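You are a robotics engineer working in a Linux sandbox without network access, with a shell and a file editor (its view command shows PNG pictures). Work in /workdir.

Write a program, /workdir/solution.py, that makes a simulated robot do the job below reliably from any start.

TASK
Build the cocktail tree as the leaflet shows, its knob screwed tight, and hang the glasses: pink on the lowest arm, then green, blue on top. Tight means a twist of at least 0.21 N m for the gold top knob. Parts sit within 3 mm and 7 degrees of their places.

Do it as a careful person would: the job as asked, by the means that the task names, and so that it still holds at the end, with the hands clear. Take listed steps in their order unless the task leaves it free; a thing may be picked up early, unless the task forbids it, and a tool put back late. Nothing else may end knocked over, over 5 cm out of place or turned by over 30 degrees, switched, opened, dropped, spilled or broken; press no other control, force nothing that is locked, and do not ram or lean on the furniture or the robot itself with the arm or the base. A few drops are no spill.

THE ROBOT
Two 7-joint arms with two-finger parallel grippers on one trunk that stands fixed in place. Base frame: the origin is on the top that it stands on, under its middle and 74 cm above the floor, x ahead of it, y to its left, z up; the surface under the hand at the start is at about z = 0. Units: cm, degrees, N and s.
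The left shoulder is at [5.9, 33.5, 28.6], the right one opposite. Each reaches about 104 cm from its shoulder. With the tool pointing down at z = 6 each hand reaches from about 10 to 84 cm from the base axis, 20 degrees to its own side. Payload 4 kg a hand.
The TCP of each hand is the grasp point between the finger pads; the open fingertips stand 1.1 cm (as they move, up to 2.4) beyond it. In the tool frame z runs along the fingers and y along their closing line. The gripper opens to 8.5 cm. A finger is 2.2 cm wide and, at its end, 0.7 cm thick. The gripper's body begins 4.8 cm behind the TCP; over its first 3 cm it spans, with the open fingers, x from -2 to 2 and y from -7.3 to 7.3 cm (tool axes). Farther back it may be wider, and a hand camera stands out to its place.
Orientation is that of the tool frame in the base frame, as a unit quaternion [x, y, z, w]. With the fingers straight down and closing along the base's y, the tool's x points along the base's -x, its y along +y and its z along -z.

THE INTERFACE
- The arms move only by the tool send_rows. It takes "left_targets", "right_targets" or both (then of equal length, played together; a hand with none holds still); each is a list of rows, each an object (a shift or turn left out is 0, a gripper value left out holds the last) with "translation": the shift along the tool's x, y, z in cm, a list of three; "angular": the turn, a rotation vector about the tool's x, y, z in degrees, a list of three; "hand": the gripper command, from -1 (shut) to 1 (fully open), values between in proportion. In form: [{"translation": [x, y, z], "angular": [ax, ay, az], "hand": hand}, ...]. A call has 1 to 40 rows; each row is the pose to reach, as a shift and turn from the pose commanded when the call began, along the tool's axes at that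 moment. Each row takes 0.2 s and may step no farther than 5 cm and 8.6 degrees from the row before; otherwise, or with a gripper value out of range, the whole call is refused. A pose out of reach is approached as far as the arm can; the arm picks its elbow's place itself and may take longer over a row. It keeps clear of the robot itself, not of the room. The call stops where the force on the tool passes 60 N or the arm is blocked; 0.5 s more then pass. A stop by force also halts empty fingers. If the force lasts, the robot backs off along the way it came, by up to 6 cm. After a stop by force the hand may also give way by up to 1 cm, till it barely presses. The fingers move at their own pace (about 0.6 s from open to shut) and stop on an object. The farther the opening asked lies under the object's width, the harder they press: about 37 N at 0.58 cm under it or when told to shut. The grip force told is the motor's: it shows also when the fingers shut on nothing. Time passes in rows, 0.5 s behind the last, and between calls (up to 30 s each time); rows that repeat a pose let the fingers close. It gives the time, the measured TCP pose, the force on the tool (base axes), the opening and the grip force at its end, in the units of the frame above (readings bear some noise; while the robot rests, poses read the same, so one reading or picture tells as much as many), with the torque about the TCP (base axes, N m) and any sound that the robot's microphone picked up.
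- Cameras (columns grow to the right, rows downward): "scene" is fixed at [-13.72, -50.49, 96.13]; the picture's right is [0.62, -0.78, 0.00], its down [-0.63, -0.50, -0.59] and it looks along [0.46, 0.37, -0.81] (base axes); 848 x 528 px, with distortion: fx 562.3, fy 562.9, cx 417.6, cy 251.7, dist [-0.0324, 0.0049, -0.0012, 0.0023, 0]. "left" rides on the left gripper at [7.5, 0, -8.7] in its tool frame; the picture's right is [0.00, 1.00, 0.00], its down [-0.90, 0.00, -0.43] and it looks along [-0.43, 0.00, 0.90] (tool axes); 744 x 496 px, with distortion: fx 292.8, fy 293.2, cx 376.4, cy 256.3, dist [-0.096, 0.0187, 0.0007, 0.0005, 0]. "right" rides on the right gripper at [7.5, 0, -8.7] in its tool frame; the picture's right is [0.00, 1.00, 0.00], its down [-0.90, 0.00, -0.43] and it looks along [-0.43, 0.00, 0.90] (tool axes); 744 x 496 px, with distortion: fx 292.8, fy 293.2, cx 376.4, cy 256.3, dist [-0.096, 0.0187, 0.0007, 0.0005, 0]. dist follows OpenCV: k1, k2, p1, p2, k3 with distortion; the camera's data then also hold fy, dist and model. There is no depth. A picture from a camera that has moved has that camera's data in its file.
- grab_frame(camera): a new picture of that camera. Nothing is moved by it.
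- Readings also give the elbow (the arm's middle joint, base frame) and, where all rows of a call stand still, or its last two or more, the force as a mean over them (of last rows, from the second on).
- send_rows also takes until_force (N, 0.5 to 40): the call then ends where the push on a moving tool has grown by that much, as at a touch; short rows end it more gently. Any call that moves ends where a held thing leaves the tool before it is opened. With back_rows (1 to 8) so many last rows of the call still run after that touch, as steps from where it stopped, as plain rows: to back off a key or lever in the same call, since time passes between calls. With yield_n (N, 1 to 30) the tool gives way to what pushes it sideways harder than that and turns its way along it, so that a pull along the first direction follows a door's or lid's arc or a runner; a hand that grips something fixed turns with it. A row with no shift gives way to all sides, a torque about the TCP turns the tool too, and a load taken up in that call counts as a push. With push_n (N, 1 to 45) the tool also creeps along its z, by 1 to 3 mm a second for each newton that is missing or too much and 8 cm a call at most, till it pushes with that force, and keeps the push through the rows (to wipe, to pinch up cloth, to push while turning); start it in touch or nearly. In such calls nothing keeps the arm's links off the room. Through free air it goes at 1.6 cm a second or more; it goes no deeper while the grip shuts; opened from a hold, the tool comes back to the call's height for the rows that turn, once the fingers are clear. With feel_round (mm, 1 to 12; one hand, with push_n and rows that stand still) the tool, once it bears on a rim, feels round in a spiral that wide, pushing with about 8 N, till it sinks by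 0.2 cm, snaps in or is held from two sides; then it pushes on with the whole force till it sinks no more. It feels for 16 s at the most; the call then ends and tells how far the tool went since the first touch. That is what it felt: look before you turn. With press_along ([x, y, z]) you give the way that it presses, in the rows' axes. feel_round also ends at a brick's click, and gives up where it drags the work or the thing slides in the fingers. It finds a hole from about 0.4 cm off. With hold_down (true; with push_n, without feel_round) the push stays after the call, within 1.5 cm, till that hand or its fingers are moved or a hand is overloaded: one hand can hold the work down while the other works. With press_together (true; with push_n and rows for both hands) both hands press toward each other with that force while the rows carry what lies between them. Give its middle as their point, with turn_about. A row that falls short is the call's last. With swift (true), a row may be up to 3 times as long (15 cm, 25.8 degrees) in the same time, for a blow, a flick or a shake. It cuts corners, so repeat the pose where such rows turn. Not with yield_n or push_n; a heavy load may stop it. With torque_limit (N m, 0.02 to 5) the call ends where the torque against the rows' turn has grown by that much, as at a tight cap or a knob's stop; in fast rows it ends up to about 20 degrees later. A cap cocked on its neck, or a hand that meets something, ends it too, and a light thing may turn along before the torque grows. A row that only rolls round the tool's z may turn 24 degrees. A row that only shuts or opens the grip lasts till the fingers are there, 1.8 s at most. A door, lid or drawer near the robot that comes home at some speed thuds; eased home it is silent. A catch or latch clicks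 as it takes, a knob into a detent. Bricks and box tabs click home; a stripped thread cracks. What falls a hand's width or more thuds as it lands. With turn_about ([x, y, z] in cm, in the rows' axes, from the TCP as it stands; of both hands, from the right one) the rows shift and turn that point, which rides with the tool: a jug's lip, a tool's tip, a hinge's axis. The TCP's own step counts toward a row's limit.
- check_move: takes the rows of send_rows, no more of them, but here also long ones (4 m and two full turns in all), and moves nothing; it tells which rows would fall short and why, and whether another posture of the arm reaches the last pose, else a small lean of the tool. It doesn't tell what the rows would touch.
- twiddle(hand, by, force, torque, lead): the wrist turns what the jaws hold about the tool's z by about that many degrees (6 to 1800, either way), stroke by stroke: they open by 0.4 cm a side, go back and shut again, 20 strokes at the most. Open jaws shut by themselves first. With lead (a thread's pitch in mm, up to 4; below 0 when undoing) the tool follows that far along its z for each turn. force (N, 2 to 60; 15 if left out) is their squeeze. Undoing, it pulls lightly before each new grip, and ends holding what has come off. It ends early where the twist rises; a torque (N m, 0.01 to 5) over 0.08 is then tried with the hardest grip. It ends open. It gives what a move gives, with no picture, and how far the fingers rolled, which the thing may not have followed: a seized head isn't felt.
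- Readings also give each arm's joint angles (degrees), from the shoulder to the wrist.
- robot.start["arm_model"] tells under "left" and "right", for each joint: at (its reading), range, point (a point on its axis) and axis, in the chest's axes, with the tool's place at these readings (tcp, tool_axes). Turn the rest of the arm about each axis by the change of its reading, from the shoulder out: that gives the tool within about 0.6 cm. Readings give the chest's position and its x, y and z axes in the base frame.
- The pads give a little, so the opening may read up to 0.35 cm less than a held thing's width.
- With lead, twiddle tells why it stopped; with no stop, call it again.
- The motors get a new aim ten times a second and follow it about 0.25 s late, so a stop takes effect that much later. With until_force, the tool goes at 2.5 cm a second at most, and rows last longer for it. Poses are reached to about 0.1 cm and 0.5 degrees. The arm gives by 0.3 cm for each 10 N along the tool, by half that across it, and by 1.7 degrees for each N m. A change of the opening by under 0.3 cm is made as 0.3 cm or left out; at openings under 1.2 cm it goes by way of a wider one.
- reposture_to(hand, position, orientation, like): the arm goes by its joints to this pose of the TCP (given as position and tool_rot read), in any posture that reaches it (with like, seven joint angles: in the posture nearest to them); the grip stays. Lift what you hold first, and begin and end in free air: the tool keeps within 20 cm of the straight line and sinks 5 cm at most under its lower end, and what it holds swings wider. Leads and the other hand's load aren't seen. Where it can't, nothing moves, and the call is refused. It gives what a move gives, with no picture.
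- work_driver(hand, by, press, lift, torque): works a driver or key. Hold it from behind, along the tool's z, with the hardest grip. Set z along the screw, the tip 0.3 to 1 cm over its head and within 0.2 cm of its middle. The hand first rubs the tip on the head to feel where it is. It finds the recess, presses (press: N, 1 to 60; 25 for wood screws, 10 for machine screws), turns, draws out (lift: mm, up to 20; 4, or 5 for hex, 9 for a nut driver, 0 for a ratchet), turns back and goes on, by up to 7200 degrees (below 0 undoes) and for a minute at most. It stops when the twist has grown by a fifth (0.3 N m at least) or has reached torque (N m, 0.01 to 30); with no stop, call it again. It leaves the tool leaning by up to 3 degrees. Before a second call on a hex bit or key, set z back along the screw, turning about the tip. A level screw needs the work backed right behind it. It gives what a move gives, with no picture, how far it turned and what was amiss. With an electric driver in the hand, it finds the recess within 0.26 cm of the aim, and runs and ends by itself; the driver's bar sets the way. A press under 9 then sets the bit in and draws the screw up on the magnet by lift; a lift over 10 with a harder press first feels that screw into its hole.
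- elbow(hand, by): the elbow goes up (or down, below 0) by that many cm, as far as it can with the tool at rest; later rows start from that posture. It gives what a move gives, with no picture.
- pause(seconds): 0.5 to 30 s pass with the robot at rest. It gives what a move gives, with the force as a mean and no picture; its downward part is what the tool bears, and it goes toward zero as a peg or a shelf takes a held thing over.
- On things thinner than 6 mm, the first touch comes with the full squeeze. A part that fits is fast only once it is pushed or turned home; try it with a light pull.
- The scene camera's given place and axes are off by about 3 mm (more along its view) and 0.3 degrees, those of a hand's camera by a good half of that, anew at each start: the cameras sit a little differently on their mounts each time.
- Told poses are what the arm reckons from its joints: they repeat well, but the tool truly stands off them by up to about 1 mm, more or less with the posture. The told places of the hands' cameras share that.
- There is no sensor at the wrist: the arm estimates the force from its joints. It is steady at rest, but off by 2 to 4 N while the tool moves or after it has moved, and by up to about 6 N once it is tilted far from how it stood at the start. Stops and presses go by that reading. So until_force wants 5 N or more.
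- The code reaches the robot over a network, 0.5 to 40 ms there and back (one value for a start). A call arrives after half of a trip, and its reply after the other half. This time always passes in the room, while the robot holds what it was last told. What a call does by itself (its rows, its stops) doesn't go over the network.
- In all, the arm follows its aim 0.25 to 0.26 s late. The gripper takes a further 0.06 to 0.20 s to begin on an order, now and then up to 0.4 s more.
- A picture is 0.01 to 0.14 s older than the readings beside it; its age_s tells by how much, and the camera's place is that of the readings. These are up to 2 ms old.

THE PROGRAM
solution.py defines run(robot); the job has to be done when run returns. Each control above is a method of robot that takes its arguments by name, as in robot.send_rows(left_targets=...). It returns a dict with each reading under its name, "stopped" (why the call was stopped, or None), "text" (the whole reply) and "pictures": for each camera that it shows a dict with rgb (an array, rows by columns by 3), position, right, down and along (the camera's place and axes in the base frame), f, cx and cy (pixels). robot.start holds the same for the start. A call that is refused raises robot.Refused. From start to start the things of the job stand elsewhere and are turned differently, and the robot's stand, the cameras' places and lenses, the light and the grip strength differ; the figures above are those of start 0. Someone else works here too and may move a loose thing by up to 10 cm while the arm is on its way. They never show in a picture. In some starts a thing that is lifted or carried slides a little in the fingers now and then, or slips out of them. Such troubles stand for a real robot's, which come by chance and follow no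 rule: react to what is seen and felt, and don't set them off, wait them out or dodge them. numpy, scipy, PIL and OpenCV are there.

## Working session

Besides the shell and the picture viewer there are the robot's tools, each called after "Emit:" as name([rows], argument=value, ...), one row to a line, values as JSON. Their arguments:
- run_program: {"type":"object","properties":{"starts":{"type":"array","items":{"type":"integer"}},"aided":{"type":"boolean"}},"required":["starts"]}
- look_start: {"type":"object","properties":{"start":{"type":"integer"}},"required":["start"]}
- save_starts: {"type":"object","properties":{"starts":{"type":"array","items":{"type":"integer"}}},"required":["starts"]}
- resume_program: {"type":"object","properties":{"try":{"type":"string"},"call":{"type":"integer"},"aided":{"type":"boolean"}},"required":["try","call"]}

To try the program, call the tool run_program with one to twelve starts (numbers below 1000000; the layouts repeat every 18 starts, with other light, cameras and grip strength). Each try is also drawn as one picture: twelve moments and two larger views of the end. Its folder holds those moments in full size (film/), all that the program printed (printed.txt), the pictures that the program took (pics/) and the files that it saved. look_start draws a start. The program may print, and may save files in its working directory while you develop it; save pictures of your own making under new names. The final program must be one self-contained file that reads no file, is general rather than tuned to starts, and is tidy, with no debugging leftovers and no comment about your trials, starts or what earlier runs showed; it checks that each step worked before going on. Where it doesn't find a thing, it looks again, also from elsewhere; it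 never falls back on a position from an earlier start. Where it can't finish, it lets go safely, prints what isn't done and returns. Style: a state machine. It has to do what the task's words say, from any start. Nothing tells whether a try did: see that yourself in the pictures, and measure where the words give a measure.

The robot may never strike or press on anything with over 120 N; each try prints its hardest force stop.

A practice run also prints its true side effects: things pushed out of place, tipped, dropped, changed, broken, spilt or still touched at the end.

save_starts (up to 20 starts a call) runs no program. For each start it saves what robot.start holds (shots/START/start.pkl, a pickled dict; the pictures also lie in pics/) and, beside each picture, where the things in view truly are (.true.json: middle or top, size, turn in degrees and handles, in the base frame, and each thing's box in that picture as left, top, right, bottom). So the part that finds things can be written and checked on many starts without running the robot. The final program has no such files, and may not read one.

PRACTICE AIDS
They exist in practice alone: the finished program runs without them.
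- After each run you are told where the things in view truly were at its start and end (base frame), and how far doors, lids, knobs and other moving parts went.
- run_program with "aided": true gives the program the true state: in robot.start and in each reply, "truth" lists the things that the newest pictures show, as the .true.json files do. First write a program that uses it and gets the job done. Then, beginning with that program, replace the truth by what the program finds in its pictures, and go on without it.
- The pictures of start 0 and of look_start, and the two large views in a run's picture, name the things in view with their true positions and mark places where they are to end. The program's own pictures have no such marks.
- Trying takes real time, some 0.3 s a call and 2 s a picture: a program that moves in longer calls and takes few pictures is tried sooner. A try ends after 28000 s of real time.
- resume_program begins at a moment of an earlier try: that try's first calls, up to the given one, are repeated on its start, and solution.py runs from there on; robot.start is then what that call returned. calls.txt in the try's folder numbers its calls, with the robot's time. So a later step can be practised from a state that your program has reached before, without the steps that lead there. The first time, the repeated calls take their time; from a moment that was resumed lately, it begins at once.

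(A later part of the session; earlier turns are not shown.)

```bash
cd /workdir; cat src/60_job.py src/45_eyes.py
```

```text
# ---------------------------------------------------------------- the job

class Job:
    """The state machine. Each state is a method that returns the next state, or None at the end."""
    PATIENCE, SETBACK_COST = 160, 8     # in states without progress
    MOST_LOOKS = 12
    SURVEY_STATIONS = ((46, 0), (25, 0), (34, 16))      # x, and how far outward from where the hand starts

    def __init__(self, robot):
        self.body = Body(robot)
        self.eyes, self.bench = Eyes(self.body), Bench(self.body)
        self.scout = Scout(self.bench)
        self.random = np.random.default_rng(0)
        self.hand = HANDS[0]    # the hand at work
        self.waypoints = []     # its tool poses from free air down to the work
        self.step = None        # the place on the tree that is being filled
        self.pick = None
        self.hold = None        # the held part's pose in the tool frame
        self.views = []         # pictures taken since anything last moved
        self.looks = self.rolled = 0
        self.measured = self.tight = False

    def run(self):
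        state, most_fitted, spent = self.survey, 0, 0
        while state:
            try:
                state = state()
            except Trouble as trouble:
                print(f"Setback: {trouble}.")
                state = self.recover if self.bench.room else self.give_up
                spent += self.SETBACK_COST
            spent += 1
            if len(self.bench.fitted) > most_fitted:
                most_fitted, spent = len(self.bench.fitted), 0
            if state and spent > self.PATIENCE:
                state = self.give_up

    # -------- getting about

    def travel(self, hand, joints):
        """Takes an arm through free air to a posture; False if there is no way."""
        bench = self.bench
        load = bench.held if hand == self.hand else None
        planner = bench.planner(hand, bench.obstacles(hand, other_parked=False), load, self.hold)
        path = planner.transit(self.body.joints(hand), joints, self.random)
        for waypoint in path or []:
            self.body.reposture(hand, waypoint)
        return path is not None

    def park(self, hand):
        goal = self.bench.parked_joints(hand)
        tools = self.body.kinematics[hand].forward([goal, self.body.joints(hand)])[0]
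        if apart(*tools)[0] > 3 and not self.travel(hand, goal):
            raise Trouble(f"the {hand} arm has no way to get clear")

    def go(self, ways, opening=None):
        """Brings a hand to the start of the best approach that it can get to and follow."""
        self.back_out()
        for _ in range(min(8, len(ways))):
            way, *ways = ways
            self.park(other(way.hand))
            self.hand, goal = way.hand, way.waypoints[-1]
            if opening and abs(self.body.opening(way.hand) - opening) > 0.3:
                self.body.fingers(way.hand, opening)
            if not self.travel(way.hand, way.joints):
                continue
            if self.body.reaches(way.hand, way.waypoints[1:]):
                self.waypoints = way.waypoints
                return way
            self.bench.shunned[way.hand].append(goal)
            ways = sorted(ways, key=lambda rest: rest.hand == way.hand and alike(rest.waypoints[-1], goal))
        raise Trouble("no arm has a way to get there")

    def back_out(self):
        """Takes the hand, turned as it is, back up the way that it came."""
        if self.waypoints:
            start = self.body.commanded[self.hand]
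            path = np.array([pose[:3, 3] for pose in self.waypoints[::-1]])
            here = [*(np.interp(start[2, 3], path[:, 2], path[:, k]) for k in (0, 1)), start[2, 3]]
            for point in path[path[:, 2] > start[2, 3] + 0.3]:
                self.body.move(self.hand, shifted(start, point - here))
            self.waypoints = []

    def retreat(self):
        """Backs out of work that went wrong, and prefers another way from now on."""
        self.bench.shunned[self.hand] += self.waypoints[-1:]
        try:
            self.back_out()
        finally:
            self.waypoints = []

    def aim(self, goal):
        """Moves the waypoints along with their goal."""
        self.waypoints = [shifted(goal, pose[:3, 3] - self.waypoints[-1][:3, 3]) for pose in self.waypoints]

    # -------- holding a part

    def gripping(self):
        return abs(self.body.opening(self.hand) - SHAPES[self.bench.held].width) < 0.6

    def check_grip(self):
        if not self.gripping():
            raise Trouble(f"the {self.bench.held} is not between the fingers")

    def check_hold(self, view):
        """Follows a tree arm that shifts in the fingers; tells by how many cm and degrees it has.

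        A round part hangs plumb from the grip: it can only slide down, which is felt when it is lowered.
        """
        self.check_grip()
        if self.bench.held != "arm":
            return 0, 0
        before, seen = self.hold, self.scout.held_arm(self.body.tool(self.hand), self.hold, view)
        if seen is None:
            raise Trouble("the arm does not sit in the fingers as it should")
        self.hold = seen
        return apart(before, seen)

    def held(self):
        return Thing(self.bench.held, self.body.tool(self.hand) @ self.hold)

    def let_go(self):
        self.body.fingers(self.hand, SHAPES[self.bench.held].opening)
        self.bench.held = None

    def put_down(self):
        """Stands the held part on a free spot of the table."""
        bench, body = self.bench, self.body
        self.back_out()
        self.go(bench.ways_to_set_down(self.hand, bench.held, self.hold))
        body.move(self.hand, self.waypoints[2])
        body.slide(self.hand, self.waypoints[-1][2, 3] - 0.1)
        self.check_grip()
        thing = self.held()
        self.let_go()
        bench.loose.append(Thing(thing.kind, upright((*thing.pose[:2, 3], 0), yaw_of(thing.pose))))
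        self.back_out()

    # -------- states that look

    def survey(self):
        """Looks over the table from above, and finds the room and the things."""
        body, starts = self.body, {hand: self.body.tool(hand) for hand in HANDS}
        for hand in HANDS:
            self.eyes.calibrate(hand, body.robot.start["pictures"][hand])
        for station, (x, outward) in enumerate(self.SURVEY_STATIONS):
            for hand, side in zip(HANDS, (1, -1)):
                body.line(hand, make_pose((x, starts[hand][1, 3] + side * outward, 46), starts[hand][:3, :3]))
            self.views += [self.eyes.look(camera) for camera in (HANDS if station else ("scene", *HANDS))]
            self.bench.room = find_room(self.views) if station else None
            if self.bench.room:
                self.scout.search(self.views, fallen=False)
                self.eyes.scene_shift = self.scout.misalignment(self.views[0])
                self.views[0].centre = self.views[0].centre + self.eyes.scene_shift
                self.scout.find_clutter(self.views)
                return self.search
        raise Trouble("the leaflets and the walls are not to be seen")

    def search(self):
        """Looks from one place after another until every thing is found."""
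        bench, scout = self.bench, self.scout
        scout.search(self.views, fallen=bool(bench.steps))
        missing = [kind for kind in ("base", *KIT) if bench.missing(kind)]
        if missing and self.looks < self.MOST_LOOKS:
            self.looks += 1
            ways = bench.ways_to_look(scout.next_lookout(), 36, (0, -20, 20), (1,))
            if ways:
                self.go(ways, FULL_OPENING)
                self.views = self.views[-8:] + [self.eyes.look(self.hand)]
            return self.search
        self.looks, scout.looked_at = 0, []
        if "base" in missing:
            raise Trouble("the tree's base is not to be found")
        return self.choose if self.measured else self.measure_tree

    def search_anew(self, *views):
        """Something has moved: earlier pictures no longer count."""
        self.views = [*views, self.eyes.look("scene")]
        self.retreat()
        return self.search

    def measure_tree(self):
        """Looks straight down on the post, for its place and the turn of its six sides."""
        bench, body = self.bench, self.body
        top = bench.base.pose[:3, 3] + POST_SHOULDER * UP
        self.go(bench.ways_to_look(top, 8 if len(bench.fitted) < 6 else 13, (0,), (3, 6, 12)), FULL_OPENING)
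        wide = self.eyes.look(self.hand)
        if not self.scout.base_is_there(wide):
            return self.search_anew(wide)
        body.move(self.hand, self.waypoints[-1])
        self.measured = self.scout.measure_tree(wide, self.eyes.look(self.hand))
        if not self.measured:
            raise Trouble("the tree does not look as it should")
        if not bench.fitted:
            bench.choose_layout()
        return self.choose

    def choose(self):
        """Takes up the leaflet's next step."""
        bench = self.bench
        self.back_out()
        if not self.tight and any(part.kind == "knob" for part in bench.fitted):
            return self.screw
        self.step = next((step for step in bench.steps if step not in bench.fitted), None)
        if self.step is None:
            return self.inspect
        if not self.scout.check(self.eyes.look("scene")):
            return self.search_anew()
        return self.approach

    # -------- states that handle a part

    def approach(self):
        """Brings the open fingers over a part, looking on the way down whether it is still there."""
        picks = self.bench.picks(self.step)
        if not picks:
            raise Trouble(f"no {self.step.kind} is in sight and within reach")
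        picks = [pick for pick in picks if pick.thing.kind == picks[0].thing.kind]
        way = self.go([pick.approach for pick in picks], SHAPES[picks[0].thing.kind].opening)
        self.pick = next(pick for pick in picks if pick.approach is way)
        thing, views = self.pick.thing, []
        self.hold = np.linalg.inv(way.waypoints[-1]) @ thing.pose
        for stop in (0, 2):
            for pose in self.waypoints[1:stop + 1]:
                self.body.move(self.hand, pose)
            views.append(self.eyes.look(self.hand))
            if not (self.scout.relocate(thing, views, 1.2) and self.scout.check(views[-1])):
                print("A part is no longer where it was.")
                return self.search_anew(views[-1])
            self.aim(thing.pose @ np.linalg.inv(self.hold))
        return self.grip

    def grip(self):
        bench, body, thing = self.bench, self.body, self.pick.thing
        body.move(self.hand, self.waypoints[-1], until_force=body.TOUCH)
        body.settle(self.hand, self.waypoints[-1])
        view = self.eyes.look(self.hand)
        if not self.scout.relocate(thing, [view], 0.6):
            print(f"The {thing.kind} is no longer under the hand.")
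            return self.search_anew(view)
        body.fingers(self.hand, 0)
        bench.loose.remove(thing)
        bench.held = thing.kind
        self.check_grip()
        return self.carry if self.pick.to_tree else self.set_down

    def carry(self):
        self.back_out()
        self.check_grip()
        ways = self.bench.ways_to_place(self.hand, self.hold, self.step)
        if not ways:
            return self.set_down
        self.go(ways)
        return self.align

    def align(self):
        """Brings the part to just over the post or the ring, by what the camera shows of both."""
        body, step = self.body, self.step
        spin = np.linalg.inv(step.pose) @ self.waypoints[-1] @ self.hold
        for stop in (0, 2):
            if stop:
                body.move(self.hand, self.waypoints[stop])
            view = self.eyes.look(self.hand)
            shift, turn = self.check_hold(view)
            if not self.scout.follow(step.anchor, view, self.held()):
                raise Trouble("the tree is not where it was")
            if shift > 1.5 or turn > 10:
                return self.carry
            self.aim(step.pose @ spin @ np.linalg.inv(self.hold))
        body.settle(self.hand, self.waypoints[2])
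        return self.insert

    def insert(self):
        """Lowers the part to its seat; where it bears on a rim, it feels round for the way in."""
        body, hand, kind = self.body, self.hand, self.step.kind
        hover, seat = body.commanded[hand], self.waypoints[-1][2, 3]
        highest = seat + SHAPES[kind].play
        if kind == "knob":
            # Until it is turned it enters by a few mm only, so the stud's top is felt first, beside the bore.
            body.move(hand, hover @ make_pose((0, 0.8, 0)))
            highest = min(highest, body.slide(hand, seat) - 0.25)
            body.move(hand, hover)
        for attempt in range(3):
            if attempt:
                body.feel(hand)
            height = body.slide(hand, seat - 0.1)
            self.check_grip()
            if height < highest:
                return self.release
        if body.slide(hand, hover[2, 3]) < hover[2, 3] - 0.6:
            print(f"The {kind} sticks fast.")
            return self.release
        raise Trouble(f"the {kind} does not go down to its seat")

    def release(self):
        bench, step = self.bench, self.step
        self.let_go()
        bench.fitted.append(step)
        self.back_out()
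        if step.kind != "knob" and self.scout.in_place(step, [self.eyes.look(self.hand)]) is False:
            bench.fitted.remove(step)
            raise Trouble(f"the {step.kind} does not sit in its place")
        return self.choose

    def screw(self):
        """Turns the knob, which stands on the stud, until it has run down the thread and is tight."""
        bench, body, shape = self.bench, self.body, SHAPES["knob"]
        knob = next(part for part in bench.fitted if part.kind == "knob")
        hold = np.linalg.inv(grip_on(shape, 0, shape.grips[0]))
        ways = [way for hand in HANDS for way in bench.ways_to_place(hand, hold, knob)]
        self.go(sorted(ways, key=lambda way: way.cost), shape.opening)
        full_roll = 3600 * THREAD_LENGTH / THREAD_PITCH
        goal = shifted(self.waypoints[-1], UP * THREAD_LENGTH * max(1 - self.rolled / full_roll, 0))
        body.move(self.hand, goal, until_force=body.TOUCH)
        body.settle(self.hand, goal)
        resisted_before = False
        for _ in range(8):
            rolled, resisted = body.twiddle(self.hand, 900)
            if body.opening(self.hand) < shape.width - 1:
                bench.fitted.remove(knob)
                self.rolled = 0
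                raise Trouble("the knob is not on the stud")
            self.rolled += rolled
            if resisted and self.rolled < 0.6 * full_roll:
                print("The knob binds early; it is turned back a little.")
                self.rolled -= body.twiddle(self.hand, -min(max(self.rolled, 6), 240))[0]
            elif resisted and resisted_before and rolled < 60:
                self.tight = True
                return self.choose
            resisted_before = resisted
        raise Trouble("the knob does not come tight")

    def set_down(self):
        """Puts the held part down, to take it anew or to have it out of the way."""
        self.put_down()
        return self.choose if self.measured else self.search_anew(self.eyes.look(self.hand))

    # -------- states that end the job, or mend it

    def recover(self):
        """Gets the hand back into free air, and then finds out how things stand."""
        self.measured = False
        if self.bench.held and not self.gripping():
            self.scout.last_held = self.held().middle()
            self.let_go()
        self.retreat()
        return self.set_down if self.bench.held else self.search_anew(self.eyes.look(self.hand))

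    def inspect(self):
        """A last look at the whole tree; what is not in its place is done again."""
        bench = self.bench
        self.go(bench.ways_to_look(bench.base.pose[:3, 3] + 14 * UP, 34, (0, -20, 20), (1,)), FULL_OPENING)
        view = self.eyes.look(self.hand)
        amiss = [part for part in bench.fitted if part.kind in COLOURS and self.scout.in_place(part, [view]) is False]
        if amiss:
            bench.fitted = [part for part in bench.fitted if part not in amiss]
            raise Trouble(f"a {amiss[0].kind} glass does not hang in its ring")
        for hand in HANDS:
            self.park(hand)
        print("The tree is built, its knob is tight and the glasses hang.")

    def give_up(self):
        """Puts down what is held, takes the hands clear and tells what is left to do."""
        bench = self.bench
        with suppress(Trouble):
            if bench.held:
                self.put_down()
        with suppress(Trouble):
            if bench.held:
                self.body.slide(self.hand, self.body.tool(self.hand)[2, 3] - self.held().pose[2, 3])
                self.let_go()
                self.body.move(self.hand, shifted(self.body.commanded[self.hand], 10 * UP))
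            self.back_out()
        for hand in HANDS if bench.room else ():
            with suppress(Trouble):
                self.park(hand)
        left = [f"fit a {step.kind}" for step in bench.steps if step not in bench.fitted] if bench.steps else ["build the tree"]
        print("Not done:", ", ".join(left + ["tighten the knob"] * (not self.tight)) or "the last check")


def run(robot):
    Job(robot).run()
def balls_in(solids):
    """Balls that fill upright rounded slabs."""
    return [(x, y, z, 1.08 * radius) for x0, y0, x1, y1, radius, bottom, top, _ in solids
            for x, y in np.linspace((x0, y0), (x1, y1), int(np.hypot(x1 - x0, y1 - y0) / radius * 1.5) + 1)
            for z in np.linspace(bottom, top, int((top - bottom) / radius * 1.5) + 3)[1:-1]]


class Eyes:
    """Takes pictures. Each hand's camera is set right by where it sees its own finger pads."""
    PAD_BACKS = [(0, side * y, z, radius) for side in (-1, 1) for y, z, radius in ((6, -3, 1.7), (5.7, -0.9, 1.25))]

    def __init__(self, body):
        self.body, self.mount = body, {hand: np.zeros(3) for hand in HANDS}
        self.scene_shift = np.zeros(2)      # pixels

    def calibrate(self, hand, picture):
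        tool = self.body.tool(hand)
        seen = fit(Mesh(pad_surfaces(FULL_OPENING)), tool, [View(picture)], (0.3, 0.3, 0.3, 0, 0, 0),
                   tinted(place_balls(tool, self.PAD_BACKS), BLACK), search=0.6)
        self.mount[hand] = -(np.linalg.inv(tool) @ seen)[:3, 3]

    def view(self, camera, picture):
        body = self.body
        blockers = [tinted(balls_in(body.columns())), tinted(MAST_BALLS + balls_in(MAST_SOLIDS), BLACK)]
        for hand in HANDS:
            blockers.append(tinted(body.kinematics[hand].link_balls(body.joints(hand))[0][0]))
            blockers.append(tinted(place_balls(body.tool(hand), hand_balls(body.opening(hand)) + (0, 0, 0, 0.2)), BLACK))
        if camera in HANDS:
            return View(picture, body.tool(camera)[:3, :3] @ self.mount[camera], np.vstack(blockers))
        view = View(picture, blockers=np.vstack(blockers), doubt=SCENE_DOUBT)
        view.centre = view.centre + self.scene_shift
        return view

    def look(self, camera):
        return self.view(camera, self.body.robot.grab_frame(camera=camera)["pictures"][camera])
```

```bash
cd /workdir; cat src/50_find.py
```

```text
# ---------------------------------------------------------------- finding things

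CLUTTER_HEIGHT = 9.0


class Mosaic:
    """What some views show, laid on level planes over the table."""
    CELL = 0.5
    XS, YS = np.arange(-6, 78, CELL), np.arange(-130, 130, CELL)
    PRINT, LIGHT, SEEN = len(TINTS) + np.arange(3)      # the channels that follow the tints

    def __init__(self, views, others=tinted([])):
        self.layers, self.sources = {}, []
        for view in views:
            light = np.log(view.brightness + 0.1)
            detail = np.clip(np.abs(light - cv2.GaussianBlur(light, (0, 0), 3)) / 0.08 - 0.4, 0, 1)
            images = [looks / np.float32(255) for looks in view.looks] + [detail, light, np.ones_like(light)]
            self.sources.append((view, view.depths(others), images))

    def layer(self, height):
        """Each channel's sum over the views that see a cell."""
        if height not in self.layers:
            cells = np.stack(np.broadcast_arrays(self.XS[:, None], self.YS, height), -1).astype(np.float32)
            total = 0
            for view, depths, images in self.sources:
                pixels = view.project(cells)
                seen = view.shows(pixels) & (np.linalg.norm(cells - view.origin, axis=-1) < depths[view.index(pixels)])
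                total = total + np.array([view.sample(image, pixels) for image in images]) * seen
            self.layers[height] = total
        return self.layers[height]

    def mean(self, channel, points):
        """For a set of points moved to each cell: the mean of a channel there, and how many views see them."""
        steps, heights = np.round(points[:, :2] / self.CELL).astype(int), np.round(points[:, 2]).astype(int)
        reach, sums = np.abs(steps).max(0), 0
        for height in np.unique(heights):
            kernel = np.zeros(2 * reach + 1, np.float32)
            np.add.at(kernel, tuple((steps[heights == height] + reach).T), 1 / len(points))
            sums = sums + np.array([cv2.filter2D(plane, -1, kernel, borderType=cv2.BORDER_CONSTANT)
                                    for plane in self.layer(height)[[channel, self.SEEN]]])
        return sums[0] / np.maximum(sums[1], 0.01), sums[1]

    def peaks(self, channel, patterns, count, apart, weights):
        """The best matches (score, pose) of patterns: each a pose, points where the channel is high, and where low."""
        best, which = np.zeros(weights.shape), np.zeros(weights.shape, int)
        for k, (pose, inside, outside) in enumerate(patterns):
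            (high, seen), (low, seen_outside) = self.mean(channel, inside), self.mean(channel, outside)
            seen = np.maximum(np.minimum(seen, seen_outside), 0)
            scores = weights * (high - low) * seen / (seen + 0.3)
            which[scores > best] = k
            best = np.maximum(best, scores)
        found = []
        for _ in range(count):
            i, j = np.unravel_index(best.argmax(), best.shape)
            found.append((best[i, j], shifted(patterns[which[i, j]][0], (self.XS[i], self.YS[j], 0))))
            best[self.distances(self.XS[i], self.YS[j]) < apart] = 0
        return found

    @classmethod
    def distances(cls, x, y):
        return np.hypot(cls.XS[:, None] - x, cls.YS - y)

    def crease(self, axis, start, end, along):
        """The place of the darkest straight line between start and end on an axis; start if none is plain."""
        light, seen = np.moveaxis(self.layer(0)[[self.LIGHT, self.SEEN]], 1 + axis, 1)[..., along]
        light = np.where(seen > 0, light / np.maximum(seen, 1), np.nan)
        dips = np.minimum(light[:-10], light[10:]) - light[5:-5]
        places = (self.XS, self.YS)[axis][5:-5]
        darkness = np.nan_to_num(np.clip(dips, -0.15, 0.15)).mean(1) * ((places >= start) & (places <= end))
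        return places[darkness.argmax()] if darkness.max() > 0.03 else start


def leaflet_border(inset):
    """Points along the front edge and the sides of a leaflet's sloping face, so far inside them."""
    front = [(inset, y, 0) for y in np.arange(-20, 20.1, 1.5)]
    sides = [(z * LEAFLET_SLOPE + x, side * (LEAFLET_WIDTH / 2 - inset), z)
             for z in range(1, 26, 4) for side in (-1, 1) for x in (-0.25, 0.25)]
    return np.array(front + sides)


def leaflet_face(spacing=4):
    return np.array([(z * LEAFLET_SLOPE, y, z) for z in range(1, 26, 4) for y in np.arange(-18, 18.1, spacing)])


def find_room(views):
    """The leaflets, by their print and bright border, and the walls, by the creases at their feet."""
    mosaic = Mosaic(views)
    turns = [upright((0, 0, 0), yaw) for yaw in np.arange(-7.5, 8, 1.5)]
    patterns = [(pose, carry(pose, leaflet_border(0.6)), carry(pose, leaflet_border(-1.0))) for pose in turns]
    weights = mosaic.mean(mosaic.PRINT, leaflet_face(1))[0] * (mosaic.XS[:, None] > 35)
    sightings = [entry for entry in mosaic.peaks(mosaic.LIGHT, patterns, 3, LEAFLET_WIDTH, weights) if entry[0] > 0.11]
    # The two leaflets stand in a row along the back wall.
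    leaflets = [pose for _, pose in sightings if abs(pose[0, 3] - sightings[0][1][0, 3]) < 5][:2]
    if len(leaflets) < 2:
        return None
    rear = max(pose[0, 3] for pose in leaflets) + LEAFLET_DEPTH
    right, left = sorted(pose[1, 3] for pose in leaflets)
    back = mosaic.crease(0, rear - 1.5, rear + 6, (mosaic.YS > right + 24) & (mosaic.YS < left - 24))
    side = mosaic.crease(1, left + 24, left + 50, (mosaic.XS > 12) & (mosaic.XS < 48))
    return Room(back, side, leaflets)


def resting_poses(kind, fallen):
    """How a kind of part can rest on the table, about its middle."""
    if kind == "arm":
        return [upright((0, 0, 0), yaw) for yaw in range(0, 180, 6)]
    poses = [np.eye(4)]
    if fallen and kind != "base":
        height, lean = SHAPES[kind].lying
        lying = make_pose((0, 0, height), (0, lean, 0)) @ make_pose((0, 0, -SHAPES[kind].height / 2))
        poses += [upright((0, 0, 0), yaw) @ lying for yaw in range(0, 180 if kind == "spacer" else 360, 20)]
    return poses


def pattern(kind, pose):
    """A resting pose with points on the part, and points around it."""
    mesh = MESHES[kind]
    own = mesh.tints == mesh.tints[0]
    areas = np.cumsum(np.linalg.norm(mesh.normals[own], axis=1))
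    inside = carry(pose, mesh.middles[own][np.searchsorted(areas, np.linspace(0, areas[-1], 300, endpoint=False))])
    steps = np.arange(-14, 14.1, Mosaic.CELL)
    around = np.stack(np.broadcast_arrays(steps[:, None], steps, inside[:, 2].mean()), -1).reshape(-1, 3)
    gaps = np.linalg.norm(around[:, None, :2] - inside[:, :2], axis=-1).min(1)
    return pose, inside, around[(gaps > 1.5) & (gaps < 2.3)]


OUTLINES = {"base": 75, "arm": 85, "spacer": 12, "knob": 12, **dict.fromkeys(COLOURS, 21)}  # cm, seen whole


class Scout:
    """Keeps the bench's things where the pictures show them."""

    def __init__(self, bench):
        self.bench = bench
        self.hunches = []       # missing things as they may lie
        self.looked_at = []     # the spots that a search has had a close look at
        self.last_held = None   # where a part was when it left the fingers
        self.coverage = None    # how many views of the last search saw each cell

    def cover(self, *without):
        """Tinted balls over the leaflets and all known things."""
        bench = self.bench
        balls = [tinted([(*point, 2.8) for point in carry(pose, leaflet_face() + (3, 0, 0))]) for pose in bench.room.leaflets]
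        return np.vstack(balls + [thing.cover() for thing in bench.things() if thing not in without])

    def locate(self, thing, views, search=1.0):
        """Where a thing that rests on the table lies exactly, and for each view the share borne out and the share seen."""
        mesh, others = MESHES[thing.kind], self.cover(thing)
        turn = 10 if thing.kind == "arm" or lean_of(thing.pose) > 30 else 0
        pose = fit(mesh, thing.pose, views, (1, 1, 0, 0, 0, turn), others, search)
        shares, lengths = np.array([agreement(mesh, pose, view, others) for view in views]).T
        return pose, shares, np.minimum(lengths / OUTLINES[thing.kind], 1)

    def relocate(self, thing, views, leeway):
        """Sets a loose part's pose by close views; forgets it if the last one does not show it within the leeway."""
        pose, shares, seen = self.locate(thing, views, 0.8)
        if (seen[-1] > 0.25 and shares[-1] < 0.45) or apart(pose, thing.pose)[0] > leeway:
            self.bench.loose.remove(thing)
        thing.pose = pose
        return thing in self.bench.loose

    def check(self, view):
        """Forgets the loose parts that are no longer where they were; tells whether all are."""
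        gone = []
        for thing in self.bench.loose:
            ray = thing.middle() - view.origin
            if view.shows(view.project(thing.middle()), 20) and -ray[2] > 0.35 * np.linalg.norm(ray):
                pose, (share,), (seen,) = self.locate(thing, [view], 0.7)
                aside = np.linalg.norm(np.cross(pose[:3, 3] - thing.pose[:3, 3], unit(ray)))
                if seen > 0.6 and (share < 0.4 or aside > 0.7 + 2 * view.doubt):
                    gone.append(thing)
        self.bench.loose = [thing for thing in self.bench.loose if thing not in gone]
        return not gone

    def base_is_there(self, view):
        """Whether a view from above shows the base where it was; if not, it counts as missing."""
        bench = self.bench
        pose, (share,), (seen,) = self.locate(bench.base, [view])
        bench.base_found = share > 0.5 or seen < 0.2
        return bench.base_found

    def follow(self, anchor, view, held):
        """Sets the base or an arm right by a close view past a held part; False if it is not there."""
        bench = self.bench
        mesh, parts = (bench.tree_mesh(), bench.tree()) if anchor is bench.base else (MESHES["arm"], [anchor])
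        others = np.vstack([self.cover(*parts), held.cover()])
        pose = fit(mesh, anchor.pose, [view], (0.15, 0.15, 0.1, 0, 0, 2), others, 0.6)
        share, length = agreement(mesh, pose, view, others)
        if length > 12 and share > 0.45:
            bench.shift(anchor, upright((*pose[:2, 3], anchor.pose[2, 3]), yaw_of(anchor.pose if anchor is bench.base else pose)))
        return length <= 12 or share > 0.45

    def in_place(self, step, views):
        """Whether the views show a part in its place on the tree; None if they show too little of it."""
        mesh, others = MESHES[step.kind], self.cover(step)
        pose = fit(mesh, step.pose, views, (0.15, 0.15, 0.15, 2, 2, 2), others, 0.5)
        shares, lengths = np.array([agreement(mesh, pose, view, others) for view in views]).T
        if lengths.sum() < 0.25 * OUTLINES[step.kind]:
            return None
        shift, turn = apart(pose, step.pose)
        return shares @ lengths > 0.45 * lengths.sum() and shift < 0.9 and turn < 10

    def held_arm(self, tool, hold, view):
        """The pose in the tool frame at which a view shows a held tree arm; None if it does not show it near hold."""
        mesh, others = MESHES["arm"], self.cover()
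        pose = fit(mesh, tool @ hold, [view], (0.8, 0.06, 0.8, 1, 10, 1), others, 1.0, tool[:3, :3])
        share, length = agreement(mesh, pose, view, others)
        if length < 10:
            return hold
        return np.linalg.inv(tool) @ pose if share > 0.5 else None

    def misalignment(self, view):
        """The shift of a picture, in pixels, that best lays the known things' outlines on it."""
        outlines = [visible_outline(MESHES[thing.kind], thing.pose, view, self.cover(thing))[1:] for thing in self.bench.things()]
        pixels, normals, tints = map(np.concatenate, zip(*outlines))
        shifts = np.mgrid[-14:15, -14:15].reshape(2, -1).T
        return max(shifts, key=lambda shift: sharpness(view, pixels + shift, normals, tints)) if len(pixels) else shifts[0] * 0

    def measure_tree(self, wide, close):
        """Sets the base's place from two views of the tree, and its turn from the one close above the post."""
        bench, others = self.bench, self.cover(*self.bench.tree())
        mesh, post = bench.tree_mesh(), Mesh(SURFACES["base"][1:])
        pose = fit(MESHES["base"], bench.base.pose, [wide, close], (1, 1, 0, 0, 0, 0), self.cover(bench.base), 0.8)
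        if any(part.kind == "arm" for part in bench.fitted):
            turned = [pose @ upright((0, 0, 0), yaw) for yaw in range(0, 180, 3)]
            pose = max(turned, key=lambda pose: agreement(mesh, pose, wide, others)[0])
            pose = fit(mesh, pose, [wide, close], (0.3, 0.3, 0, 0, 0, 3), others, 0.6)
        if len(bench.fitted) < 6:
            centred = fit(post, pose, [close], (0.3, 0.3, 0, 0, 0, 0), search=0.3)
            turns = range(-30, 30, 4) if len(bench.fitted) < 2 else (0,)
            turned = [centred @ upright((0, 0, 0), yaw) for yaw in turns]
            best = max(turned, key=lambda pose: sharpness(close, *visible_outline(post, pose, close, others)[1:]))
            pose = upright(pose[:3, 3], yaw_of(fit(post, best, [close], (0.3, 0.3, 0.3, 0, 0, 10), search=0.2)))
        bench.shift(bench.base, pose)
        return agreement(bench.tree_mesh(), pose, wide, others)[0] > 0.5

    def search(self, views, fallen):
        """Looks for the missing things. One counts as found once two views show it."""
        bench, self.hunches = self.bench, []
        for kinds in (("base", "arm"), (*COLOURS, "knob", "spacer")):
            if not any(bench.missing(kind) for kind in kinds):
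                continue
            mosaic = Mosaic(views, self.cover())
            self.coverage = mosaic.layer(2)[mosaic.SEEN]
            for kind in filter(bench.missing, kinds):
                patterns = [pattern(kind, pose) for pose in resting_poses(kind, fallen)]
                peaks = mosaic.peaks(MESHES[kind].tints[0], patterns, bench.missing(kind) + 4, 3.5, self.free_cells())
                sightings = []
                for score, pose in peaks:
                    if score > 0.28:
                        pose, shares, seen = self.locate(Thing(kind, pose), views)
                        sightings.append((seen @ (shares - 0.5), seen @ (shares > 0.65), Thing(kind, pose), score))
                for evidence, sights, thing, score in sorted(sightings, key=lambda entry: -entry[0]):
                    if not bench.missing(kind) or any(thing.gap(known) < -1.2 for known in bench.things()):
                        continue
                    if score > 0.42 and sights > 1.3 and evidence > 0.27 * sights:
                        bench.add(thing)
                    elif evidence > 0.05:
                        self.hunches.append(thing)
        self.hunches = [thing for thing in self.hunches if bench.missing(thing.kind)]

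    def next_lookout(self):
        """The spot to look at next: a hunch, where a part fell, or else where the views so far have shown least."""
        spots = [thing.middle() for thing in self.hunches]
        if self.last_held is not None:
            spots.append(np.array([*self.last_held[:2], 2]))
        unseen = ndimage.gaussian_filter(self.free_cells() / (1 + self.coverage) ** 2, 10)
        unseen *= Mosaic.YS > min(pose[1, 3] for pose in self.bench.room.leaflets) + 12
        for k in np.argsort(-unseen[::8, ::8], axis=None):
            i, j = np.unravel_index(k, unseen[::8, ::8].shape)
            spots.append(np.array([Mosaic.XS[8 * i], Mosaic.YS[8 * j], 2]))
        spot = next(spot for spot in spots if all(np.linalg.norm(spot - done) > 9 for done in self.looked_at[-15:]))
        self.looked_at.append(spot)
        return spot

    def free_cells(self):
        """Where the middle of a thing can be: on the table, and not in the leaflets or the robot."""
        room, xs, ys = self.bench.room, Mosaic.XS[:, None], Mosaic.YS
        free = (xs > 0) & (xs < room.back - 0.5) & (ys < room.side - 0.5) & (ys > room.side - 150)
        for pose in room.leaflets:
            ahead, aside = ((xs - pose[0, 3]) * pose[0, k] + (ys - pose[1, 3]) * pose[1, k] for k in (0, 1))
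            free &= (ahead < -0.5) | (np.abs(aside) > LEAFLET_WIDTH / 2)
        for x, y, _, _, radius, bottom, _, _ in MAST_SOLIDS + self.bench.body.columns():
            free &= (Mosaic.distances(x, y) > radius + 1) | (bottom > 0)
        return free

    def find_clutter(self, views):
        """Covers with solids whatever else stands out from the table."""
        mosaic = Mosaic(views, self.cover())
        layer = mosaic.layer(1)
        odd = layer[:mosaic.LIGHT].max(0) > 0.55 * layer[mosaic.SEEN] + 0.05
        odd &= ndimage.binary_erosion(self.free_cells(), iterations=6) & (mosaic.XS[:, None] > 12)
        odd &= mosaic.XS[:, None] < self.bench.room.back - LEAFLET_DEPTH
        for x, y, _, radius, _ in np.vstack([thing.cover() for thing in self.bench.things()]):
            odd &= mosaic.distances(x, y) > radius + 5
        blocks = odd.reshape(len(mosaic.XS) // 8, 8, -1, 8).mean((1, 3)) > 0.15
        spots = [(mosaic.XS[8 * i + 4], mosaic.YS[8 * j + 4]) for i, j in np.argwhere(blocks)]
        self.bench.room.clutter = [(x, y, x, y, 3.0, 0, CLUTTER_HEIGHT, 0.5) for x, y in spots]
```

```bash
cd /workdir; cat src/40_view.py; sed -n 25,95p src/15_looks.py; cat dev/hook.py
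```

```text
# ---------------------------------------------------------------- pictures

HUES = {"gold": 74.0, "pink": -22.0, "green": 143.0, "blue": -119.0}    # in the plane log(R / G), log(G / B)
HAND_DOUBT, SCENE_DOUBT = 0.12, 0.4
FINE_REACH = 3.0        # pixels


class View:
    """One picture, its camera, and for each tint how much each pixel looks like it."""

    def __init__(self, picture, shift=(0, 0, 0), blockers=tinted([]), doubt=HAND_DOUBT):
        """blockers are the tinted balls that covered the robot; doubt is how many cm the camera may be off."""
        self.rgb, self.blockers, self.doubt = np.ascontiguousarray(picture["rgb"]), blockers, doubt
        self.origin = np.array(picture["position"]) + shift
        self.axes = unit([picture["right"], picture["down"], picture["along"]])
        self.focus = np.array([picture["f"], picture.get("fy", picture["f"])])
        self.centre = np.array([picture["cx"], picture["cy"]])
        self.lens = np.array(picture.get("dist", np.zeros(5)), float)
        self.size = np.array(self.rgb.shape[1::-1])

        some = self.rgb[::6, ::6].reshape(-1, 3) + 1.0
        some = some[some[:, 1] > 0.55 * np.percentile(some[:, 1], 75)]
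        neutral = np.median(some[:, 1]) * np.median(some / some[:, 1:2], 0)
        relative = cv2.GaussianBlur(self.rgb.astype(np.float32), (0, 0), 0.6) / neutral.astype(np.float32)
        red, green, blue = np.moveaxis(np.log(relative + 0.1), -1, 0)
        self.brightness = relative.mean(-1)
        looks = {}
        for tint, hue in HUES.items():
            cos, sin, _ = heading(hue).astype(np.float32)
            along, across = (red - green) * cos + (green - blue) * sin, (red - green) * sin - (green - blue) * cos
            looks[tint] = (along - 1.2 * np.abs(across) - 0.06) / 0.26
        colourful = np.clip(np.maximum.reduce(list(looks.values())), 0, 1)
        surround = cv2.medianBlur(np.clip(100 * self.brightness[::4, ::4], 0, 255).astype(np.uint8), 21)
        surround = cv2.resize(surround, tuple(self.size)).astype(np.float32) / 100
        glare = np.clip((self.brightness / np.maximum(surround, 0.7) - 1.2) / 0.25, 0, 1)
        looks["black"] = np.clip((0.9 - self.brightness / np.clip(surround, 0.75, 1.3)) / 0.6, 0, 1) * (1 - colourful)
        looks["gold"] = np.maximum(looks["gold"], glare)
        self.looks = [(255 * np.clip(looks[tint], 0, 1)).astype(np.uint8) for tint in TINTS]

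    def project(self, points):
        """Pixel places of points; those behind the camera land far outside the picture."""
        local = (points - self.origin) @ self.axes.T
        ahead = local[..., 2] > 0.5
        x, y = (np.where(ahead, local[..., k] / np.maximum(local[..., 2], 0.5), 99) for k in (0, 1))
        k1, k2, p1, p2, k3 = self.lens
        square = np.minimum(x * x + y * y, 4)
        gain = 1 + square * (k1 + square * (k2 + square * k3)) + 2 * np.clip(p1 * y + p2 * x, -0.05, 0.05)
        return np.stack([x * gain + p2 * square, y * gain + p1 * square], -1) * self.focus + self.centre

    def shows(self, pixels, border=3):
        return ((pixels >= border) & (pixels <= self.size - 1 - border)).all(-1)

    def index(self, pixels):
        columns, rows = np.moveaxis(np.clip(np.round(pixels), 0, self.size - 1).astype(int), -1, 0)
        return rows, columns

    def sample(self, image, pixels):
        """An image's values at a grid of pixel places."""
        places = np.clip(pixels, -1, self.size).astype(np.float32)
        return cv2.remap(image, places, None, cv2.INTER_LINEAR, borderMode=cv2.BORDER_REPLICATE).astype(np.float32)

    def clear(self, points, others, tints=None):
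        """Which points no ball hides, nor, if their tints are given, backs with the same tint."""
        balls = np.vstack([self.blockers, others])
        centres, rays = balls[:, :3] - self.origin, unit(points - self.origin)
        ranges = np.linalg.norm(centres, axis=1)
        widths = np.arcsin(np.minimum(balls[:, 3] / ranges, 1)) + 2 / self.focus[0]
        middle = unit(rays.sum(0))
        spread = np.arccos(np.clip(rays @ middle, -1, 1).min(initial=1))
        near = (ranges > balls[:, 3] + 0.5) & (np.arccos(np.clip(centres @ middle / ranges, -1, 1)) < spread + widths)
        met = rays @ unit(centres[near]).T > np.cos(widths[near])
        matters = (ranges - 0.5 * balls[:, 3])[near] < np.linalg.norm(points - self.origin, axis=1)[:, None]
        if tints is not None:
            matters |= balls[near, 4] == tints[:, None]
        return ~(met & matters).any(1)

    def depths(self, others):
        """For each pixel the distance to the nearest ball that it shows."""
        balls = np.vstack([self.blockers, others])
        ranges = np.linalg.norm(balls[:, :3] - self.origin, axis=1)
        rays = unit(balls[:, :3] - self.origin)
        aside = unit(np.cross(rays, (0.9, 0.3, 0.1)))
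        rims = self.project(balls[:, None, :3] + balls[:, None, 3:4] * (polygon(12) @ np.stack([aside, np.cross(rays, aside)], 1)))
        image = np.full(self.rgb.shape[:2], np.inf, np.float32)
        for k in np.argsort(-ranges):
            if ranges[k] > balls[k, 3] + 0.5 and np.abs(rims[k]).max() < 3000:
                cv2.fillConvexPoly(image, rims[k].astype(np.int32), float(ranges[k]))
        return image

    def across(self, pixels, normals, tints, offsets):
        """How much like its own tint the picture looks along each normal, from 0 to 1."""
        places = pixels[:, None] + offsets[:, None] * normals[:, None]
        values = np.zeros(places.shape[:2], np.float32)
        for tint in np.unique(tints):
            values[tints == tint] = self.sample(self.looks[tint], places[tints == tint]) / 255
        return values

    def edges(self, pixels, normals, tints, reach):
        """For points of an outline: how far outward the picture's edge lies, in pixels, and how plain it is."""
        offsets = np.arange(-reach - 2, reach + 2.01, 0.5)
        values = self.across(pixels, normals, tints, offsets)
        drop = np.maximum(values[:, :-8] + values[:, 2:-6] - values[:, 6:-2] - values[:, 8:], 0) / 2
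        offsets = offsets[4:-4]
        nearness = np.exp(-(offsets / reach) ** 2)
        if reach > FINE_REACH:
            best = (drop * nearness).argmax(1)
            return offsets[best], drop[np.arange(len(best)), best]
        sides = [self.sample(self.rgb, pixels[:, None] + (offsets + half)[:, None] * normals[:, None]) for half in (-0.5, 0.5)]
        weights = (np.linalg.norm(sides[1] - sides[0], axis=-1) ** 2 * np.minimum(drop, 0.4)) ** 1.5 * nearness
        return weights @ offsets / (weights.sum(1) + 1e-6), drop.max(1)


def visible_outline(mesh, pose, view, others):
    """The part of a mesh's outline that nothing hides: points (own frame), pixels, normals and tints."""
    points, normals, tints = mesh.outline(view, pose)
    seen = view.clear(carry(pose, points), others, tints)
    return points[seen], view.project(carry(pose, points[seen])), normals[seen], tints[seen]


def fit(mesh, pose, views, spread, others=tinted([]), search=1.0, axes=np.eye(3)):
    """The pose that lays a mesh's outline on the edges in the views.

    spread tells how far the given pose may be off along and about the axes, search how far to look for edges.
    """
    pivot = make_pose(carry(pose, [mesh.pivot])[0], axes)
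    spread, state = np.array(spread, float), np.zeros(6)

    def posed(state):
        return pivot @ make_pose(state[:3] * spread[:3], state[3:] * spread[3:]) @ np.linalg.inv(pivot) @ pose

    for share in (1, 0.6, 0.3, 0, 0, 0):
        now, parts = posed(state), []
        nudged = np.array([posed(state + step) for step in 0.01 * np.eye(6)])
        for view in views:
            points, pixels, normals, tints = visible_outline(mesh, now, view, others)
            if len(points) < 8:
                continue
            scale = view.focus[0] / np.median(np.linalg.norm(carry(now, points) - view.origin, axis=1))
            reach = np.clip(np.round(share * search * scale), FINE_REACH + (share > 0.5), 30)
            offsets, plain = view.edges(pixels, normals, tints, reach)
            rates = ((view.project(carry(nudged, points)) - pixels) * normals).sum(-1).T / 0.01
            noise = (0.25 if reach == FINE_REACH else 0.12 * reach) * view.doubt / HAND_DOUBT
            parts.append((rates / noise, offsets / noise, np.clip(2.5 * plain - 0.25, 0, 1) * min(1, 60 / len(points))))
        if not parts:
            break
        rates, offsets, trust = (np.concatenate(part) for part in zip(*parts))
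        step = np.zeros(6)
        for softness in (16, 8, 4, 2, 2):
            weighted = rates.T * trust / (1 + ((offsets - rates @ step) / softness) ** 2) ** 2
            step = np.linalg.solve(weighted @ rates + np.eye(6), weighted @ offsets - state)
        state = state + step
    return posed(state)


def agreement(mesh, pose, view, others=tinted([])):
    """The share of a mesh's visible outline that the picture bears out, and that outline's length in cm."""
    points, pixels, normals, tints = visible_outline(mesh, pose, view, others)
    if len(points) < 8:
        return 0.0, 0.0
    scale = view.focus[0] / np.median(np.linalg.norm(carry(pose, points) - view.origin, axis=1))
    values = view.across(pixels, normals, tints, np.array([-1, -0.5, 0.5, 1]) * (2.2 + view.doubt * scale))
    drop = values[:, :2].max(1) - values[:, 2:].min(1)
    return np.clip((drop - 0.1) / 0.3, 0, 1).mean(), len(points) * OUTLINE_STEP / scale


def sharpness(view, pixels, normals, tints):
    """How closely the picture's edges follow an outline."""
    values = view.across(pixels, normals, tints, np.array([-1.5, 1.5]))
    return (values[:, 0] - values[:, 1]).sum() / (len(values) + 1)



def pad_surfaces(opening):
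    """The two finger pads, in the tool frame."""
    bend = np.radians(np.linspace(0, 90, 5))
    corner = np.stack([0.5 + 0.6 * np.cos(bend), 0.6 * np.sin(bend) - 0.6], 1)
    outline = np.vstack([(1.1, -3.7), (1.1, -2.1), corner, corner[::-1] * (-1, 1), (-1.1, -2.1), (-1.1, -3.7)])
    return [sweep("black", outline + (0, 1.8), solid((1, 0), (1, 0.7)), make_pose((0, y, fingertip(opening) - 1.8), (90, 0, 0)))
            for y in (opening / 2 + 0.7, -opening / 2)]


BAR_OUTLINE = polygon(4) * np.sqrt(2) * (ARM_HEIGHT / 2, BAR_HALF_WIDTH)
SURFACES = {
    "base": [sweep("black", polygon(64), solid((BASE_RADIUS, 0), (BASE_RADIUS, BASE_TOP - 0.08), (BASE_RADIUS - 0.08, BASE_TOP))),
             sweep("gold", polygon(6), solid((POST_RADIUS, BASE_TOP), (POST_RADIUS, POST_SHOULDER), (0.55, STUD_FOOT))),
             sweep("steel", polygon(16), solid((STUD_RADIUS, STUD_FOOT), (STUD_RADIUS, STUD_TOP)))],
    "spacer": [sweep("black", polygon(32), tube(0.87, SPACER_RADIUS, SPACER_HEIGHT))],
    "arm": [sweep("gold", polygon(24), solid((HUB_RADIUS, 0), (HUB_RADIUS, ARM_HEIGHT)))]
    + [sweep("gold", polygon(32), tube(RING_BORE, RING_RADIUS, ARM_HEIGHT), upright((end * RING_DISTANCE, 0, 0)))
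       for end in (-1, 1)]
    + [sweep("gold", BAR_OUTLINE, solid((1, 1.3), (1, 6.1)), make_pose((0, 0, ARM_HEIGHT / 2), (0, 90 * end, 0)))
       for end in (-1, 1)],
    "knob": [sweep("gold", polygon(32), solid((1.2, 0), (1.2, 1.1), (1.08, 1.3), (KNOB_RADIUS, 2.0), (KNOB_RADIUS, 3.3),
                                              (1.3, 3.85), (0.7, 4.2), (0.1, KNOB_HEIGHT)))],
    **{colour: glass_surfaces(colour) for colour in COLOURS},
}
TINTS = ("black", "gold", *COLOURS)
BLACK, GOLD, NO_TINT = 0, 1, -1
OUTLINE_STEP = 1.5      # pixels


def tinted(balls, tint=NO_TINT):
    balls = np.asarray(balls, float).reshape(-1, 4)
    return np.hstack([balls, np.full((len(balls), 1), tint)])


class Mesh:
    """The quads of some surfaces, and the edges between them."""

    def __init__(self, surfaces):
        quads, tints, edges, sides = [], [], [], []
        for colour, grid in surfaces:
            around = np.roll(grid, -1, 1)
            number = len(tints) + np.arange(grid[..., 0].size).reshape(grid.shape[:2])
            quads.append(np.stack([grid, around, np.roll(around, -1, 0), np.roll(grid, -1, 0)], 2).reshape(-1, 4, 3))
            edges += [quads[-1][:, [0, 1]], quads[-1][:, [3, 0]]]
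            sides += [np.stack([number, np.roll(number, 1, axis)], -1).reshape(-1, 2) for axis in (0, 1)]
            tints += [TINTS.index(colour) if colour in TINTS else NO_TINT] * number.size
        self.quads, self.tints, self.edges, self.sides = np.vstack(quads), np.array(tints), np.vstack(edges), np.vstack(sides)
        self.middles = self.quads.mean(1)
        self.pivot = (self.middles.min(0) + self.middles.max(0)) / 2
        self.normals = np.cross(self.quads[:, 2] - self.quads[:, 0], self.quads[:, 3] - self.quads[:, 1])

    def paint(self, view, pose):
        """A picture of the number of the nearest quad, -1 where there is none; and which quads face the camera."""
        rays = self.middles - carry(np.linalg.inv(pose), [view.origin])
        facing = (rays * self.normals).sum(1) < 0
        order = np.flatnonzero(facing)
        order = order[np.argsort(-np.linalg.norm(rays[order], axis=1))]
        pixels = view.project(carry(pose, self.quads[order]))
        sane = (np.abs(pixels) < 2000).all((1, 2))
        numbers = np.full(view.rgb.shape[:2], -1, np.int32)
        for number, corners in zip(order[sane].tolist(), np.round(pixels[sane] * 16).astype(np.int32)):
            cv2.fillConvexPoly(numbers, corners, number, shift=4)
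        return numbers, facing

    def outline(self, view, pose):
        """Points (own frame) along the visible outline, with their outward normals in the picture and their tints."""
        numbers, facing = self.paint(view, pose)
        front = facing[self.sides]
        rim = front[:, 0] != front[:, 1]
        edges = np.where(front[rim, :1, None], self.edges[rim], self.edges[rim, ::-1])

# ======== development hooks
import pickle, functools, time as _time
np.set_printoptions(precision=2, suppress=True, linewidth=220)
_KIND={'tree base':'base','short black spacer':'spacer','gold tree arm':'arm','gold top knob':'knob','pink tasting glass':'pink','green tasting glass':'green','blue tasting glass':'blue'}
_LOG=open('log.txt','w'); _J=[None]; _N=[0]; _T=[None]; _STATE=['']
def _log(*a):
    t=_J[0].body.reading['time_s'] if _J[0] else 0
    print(f'{t:6.1f}',*a,file=_LOG,flush=True)
_print=print; _SEEN=[]
def print(*a,**k):
    if 'file' in k: return _print(*a,**k)
    _SEEN.append(a[0][:40])
    if _SEEN.count(a[0][:40])<3: _print(*[x[:110] if isinstance(x,str) else x for x in a])
    if 'file' not in k: _log('PRINT',*a)
def _near(kind,p):
    c=[t for t in _T[0] or [] if _KIND.get(t['name'])==kind]
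    if not c: return ''
    t=min(c,key=lambda t:np.linalg.norm(np.array(t['centre'])-p)); return f"err {p-np.array(t['centre'])} yaw {t['yaw']} tilt {t['tilt']}"
def _wrap(cls,name,after=None,before=None):
    f=getattr(cls,name)
    @functools.wraps(f)
    def g(self,*a,**k):
        if before: before(self,*a,**k)
        r=f(self,*a,**k)
        if after: after(self,r,*a,**k)
        return r
    setattr(cls,name,g)
def _enter(n):
    def f(j,*a): _J[0]=j; _STATE[0]=n; _log('==',n,j.step.kind if j.step else '',j.hand,f'cpu {_time.process_time():.0f}')
    return f
for _n in [n for n in 'survey search measure_tree choose approach grip carry align insert release screw set_down recover inspect give_up unstick'.split() if hasattr(Job,n)]: _wrap(Job,_n,before=_enter(_n))
_KNOWN=('time_s','left','right','chest','head pan')
def _called(b,r,control,hand,target,args):
    d=b.reading; _N[0]+=1; extra=[l for l in d['text'].split('\n') if l and not l.startswith(_KNOWN)]
    if r or extra or 'until_force' in args or 'push_n' in args or control=='twiddle' or 'hand' in str(args.get(hand+'_targets','')):
        _log(f' #{_N[0]}',control,hand,np.array(d[hand+'_position']),'left',(b.tool(hand)[:3,3]-target[:3,3]) if target is not None else '','F',d[hand+'_force'],'gap',d[hand+'_finger_gap'],[e.replace('the force on the tool changed by as much as was asked','TOUCH').split('; the commanded')[0] for e in extra] or r or '')
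    if control=='reposture_to':
        e=np.abs(b.joints(hand)-args['like'])
        if e.max()>17 and not r: _log('  posture off',e)
_wrap(Body,'call',_called)
_wrap(Body,'reaches',lambda b,r,*a:(_N.__setitem__(0,_N[0]+1),r or _log('  UNREACHABLE')))
def _look(self,camera):
    r=self.body.robot.grab_frame(camera=camera); _N[0]+=1; _T[0]=r.get('truth'); j=_J[0]; p=dict(r['pictures'][camera]); b=j.bench
    v=self.view(camera,p); p['rgb']=cv2.imencode('.png',p['rgb'])[1]
    pickle.dump(dict(pic=p,truth=r.get('truth'),reading={k:x for k,x in self.body.reading.items() if k not in('pictures','truth')},cam=camera,
        things=[(t.kind,t.pose) for t in b.things()],held=b.held,hold=j.hold,mount=self.mount,shift=self.scene_shift,room=b.room and (b.room.back,b.room.side,b.room.leaflets,b.room.clutter)),open(f'w{_N[0]:03d}_{_STATE[0]}_{camera}.pkl','wb'))
    return v
Eyes.look=_look
_wrap(Scout,'search',lambda s,r,*a,**k:(_log('  missing',[x for x in ('base',*KIT) if s.bench.missing(x)],'hunches',[(t.kind,t.middle()) for t in s.hunches],'loose',[(t.kind,t.middle().round(1),round(lean_of(t.pose))) for t in s.bench.loose if lean_of(t.pose)>5])))
_wrap(Scout,'next_lookout',lambda s,r:_log('  lookout',r))
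_wrap(Scout,'check',lambda s,r,v:r or _log('  CHECK failed; missing',[x for x in KIT if s.bench.missing(x)]))
_wrap(Scout,'measure_tree',lambda s,r,*a:_log('  tree',r,s.bench.base.pose[:3,3],f'{yaw_of(s.bench.base.pose):.1f}',_near('base',s.bench.base.pose[:3,3]+(0,0,10.35))))
_L=[None]
_wrap(Scout,'locate',lambda s,r,*a:_L.__setitem__(0,r))
_Q=[None]
_wrap(Scout,'relocate',lambda s,r,t,v,lee:_log(f'  #{_N[0]} relocate',r,t.kind,t.pose[:3,3],f'moved {apart(_Q[0],t.pose)[0]:.2f}',_L[0][1],_L[0][2],_near(t.kind,t.middle())),lambda s,t,*a:_Q.__setitem__(0,t.pose))
_wrap(Scout,'held_arm',lambda s,r,tool,hold,v:_log(f'  #{_N[0]} held_arm',*((r[:3,3]-hold[:3,3],turn_of(r@np.linalg.inv(hold)),_near('arm',Thing('arm',tool@r).middle())) if r is not None else (None,))))
_P=[None]
_wrap(Scout,'follow',lambda s,r,a,*x:_log('  follow',r,a.kind,a.pose[:3,3]-_P[0][:3,3],f'{yaw_of(a.pose)-yaw_of(_P[0]):.1f} yaw {yaw_of(a.pose):.1f}',_near(a.kind,a.middle()+(0,0,9.15*(a.kind=='base')))),lambda s,a,*x:_P.__setitem__(0,a.pose))
_wrap(Scout,'in_place',lambda s,r,st,v:_log(f'  #{_N[0]} in_place',st.kind,r,_near(st.kind,st.middle())))
_wrap(Job,'go',lambda j,w,*a,**k:_log(f'  #{_N[0]} at',w.hand,w.waypoints[0][:3,3],f'tilt {(180-lean_of(w.waypoints[0]))*np.sign(w.waypoints[0][2,0]):.0f} cost {w.cost:.1f}'))
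```

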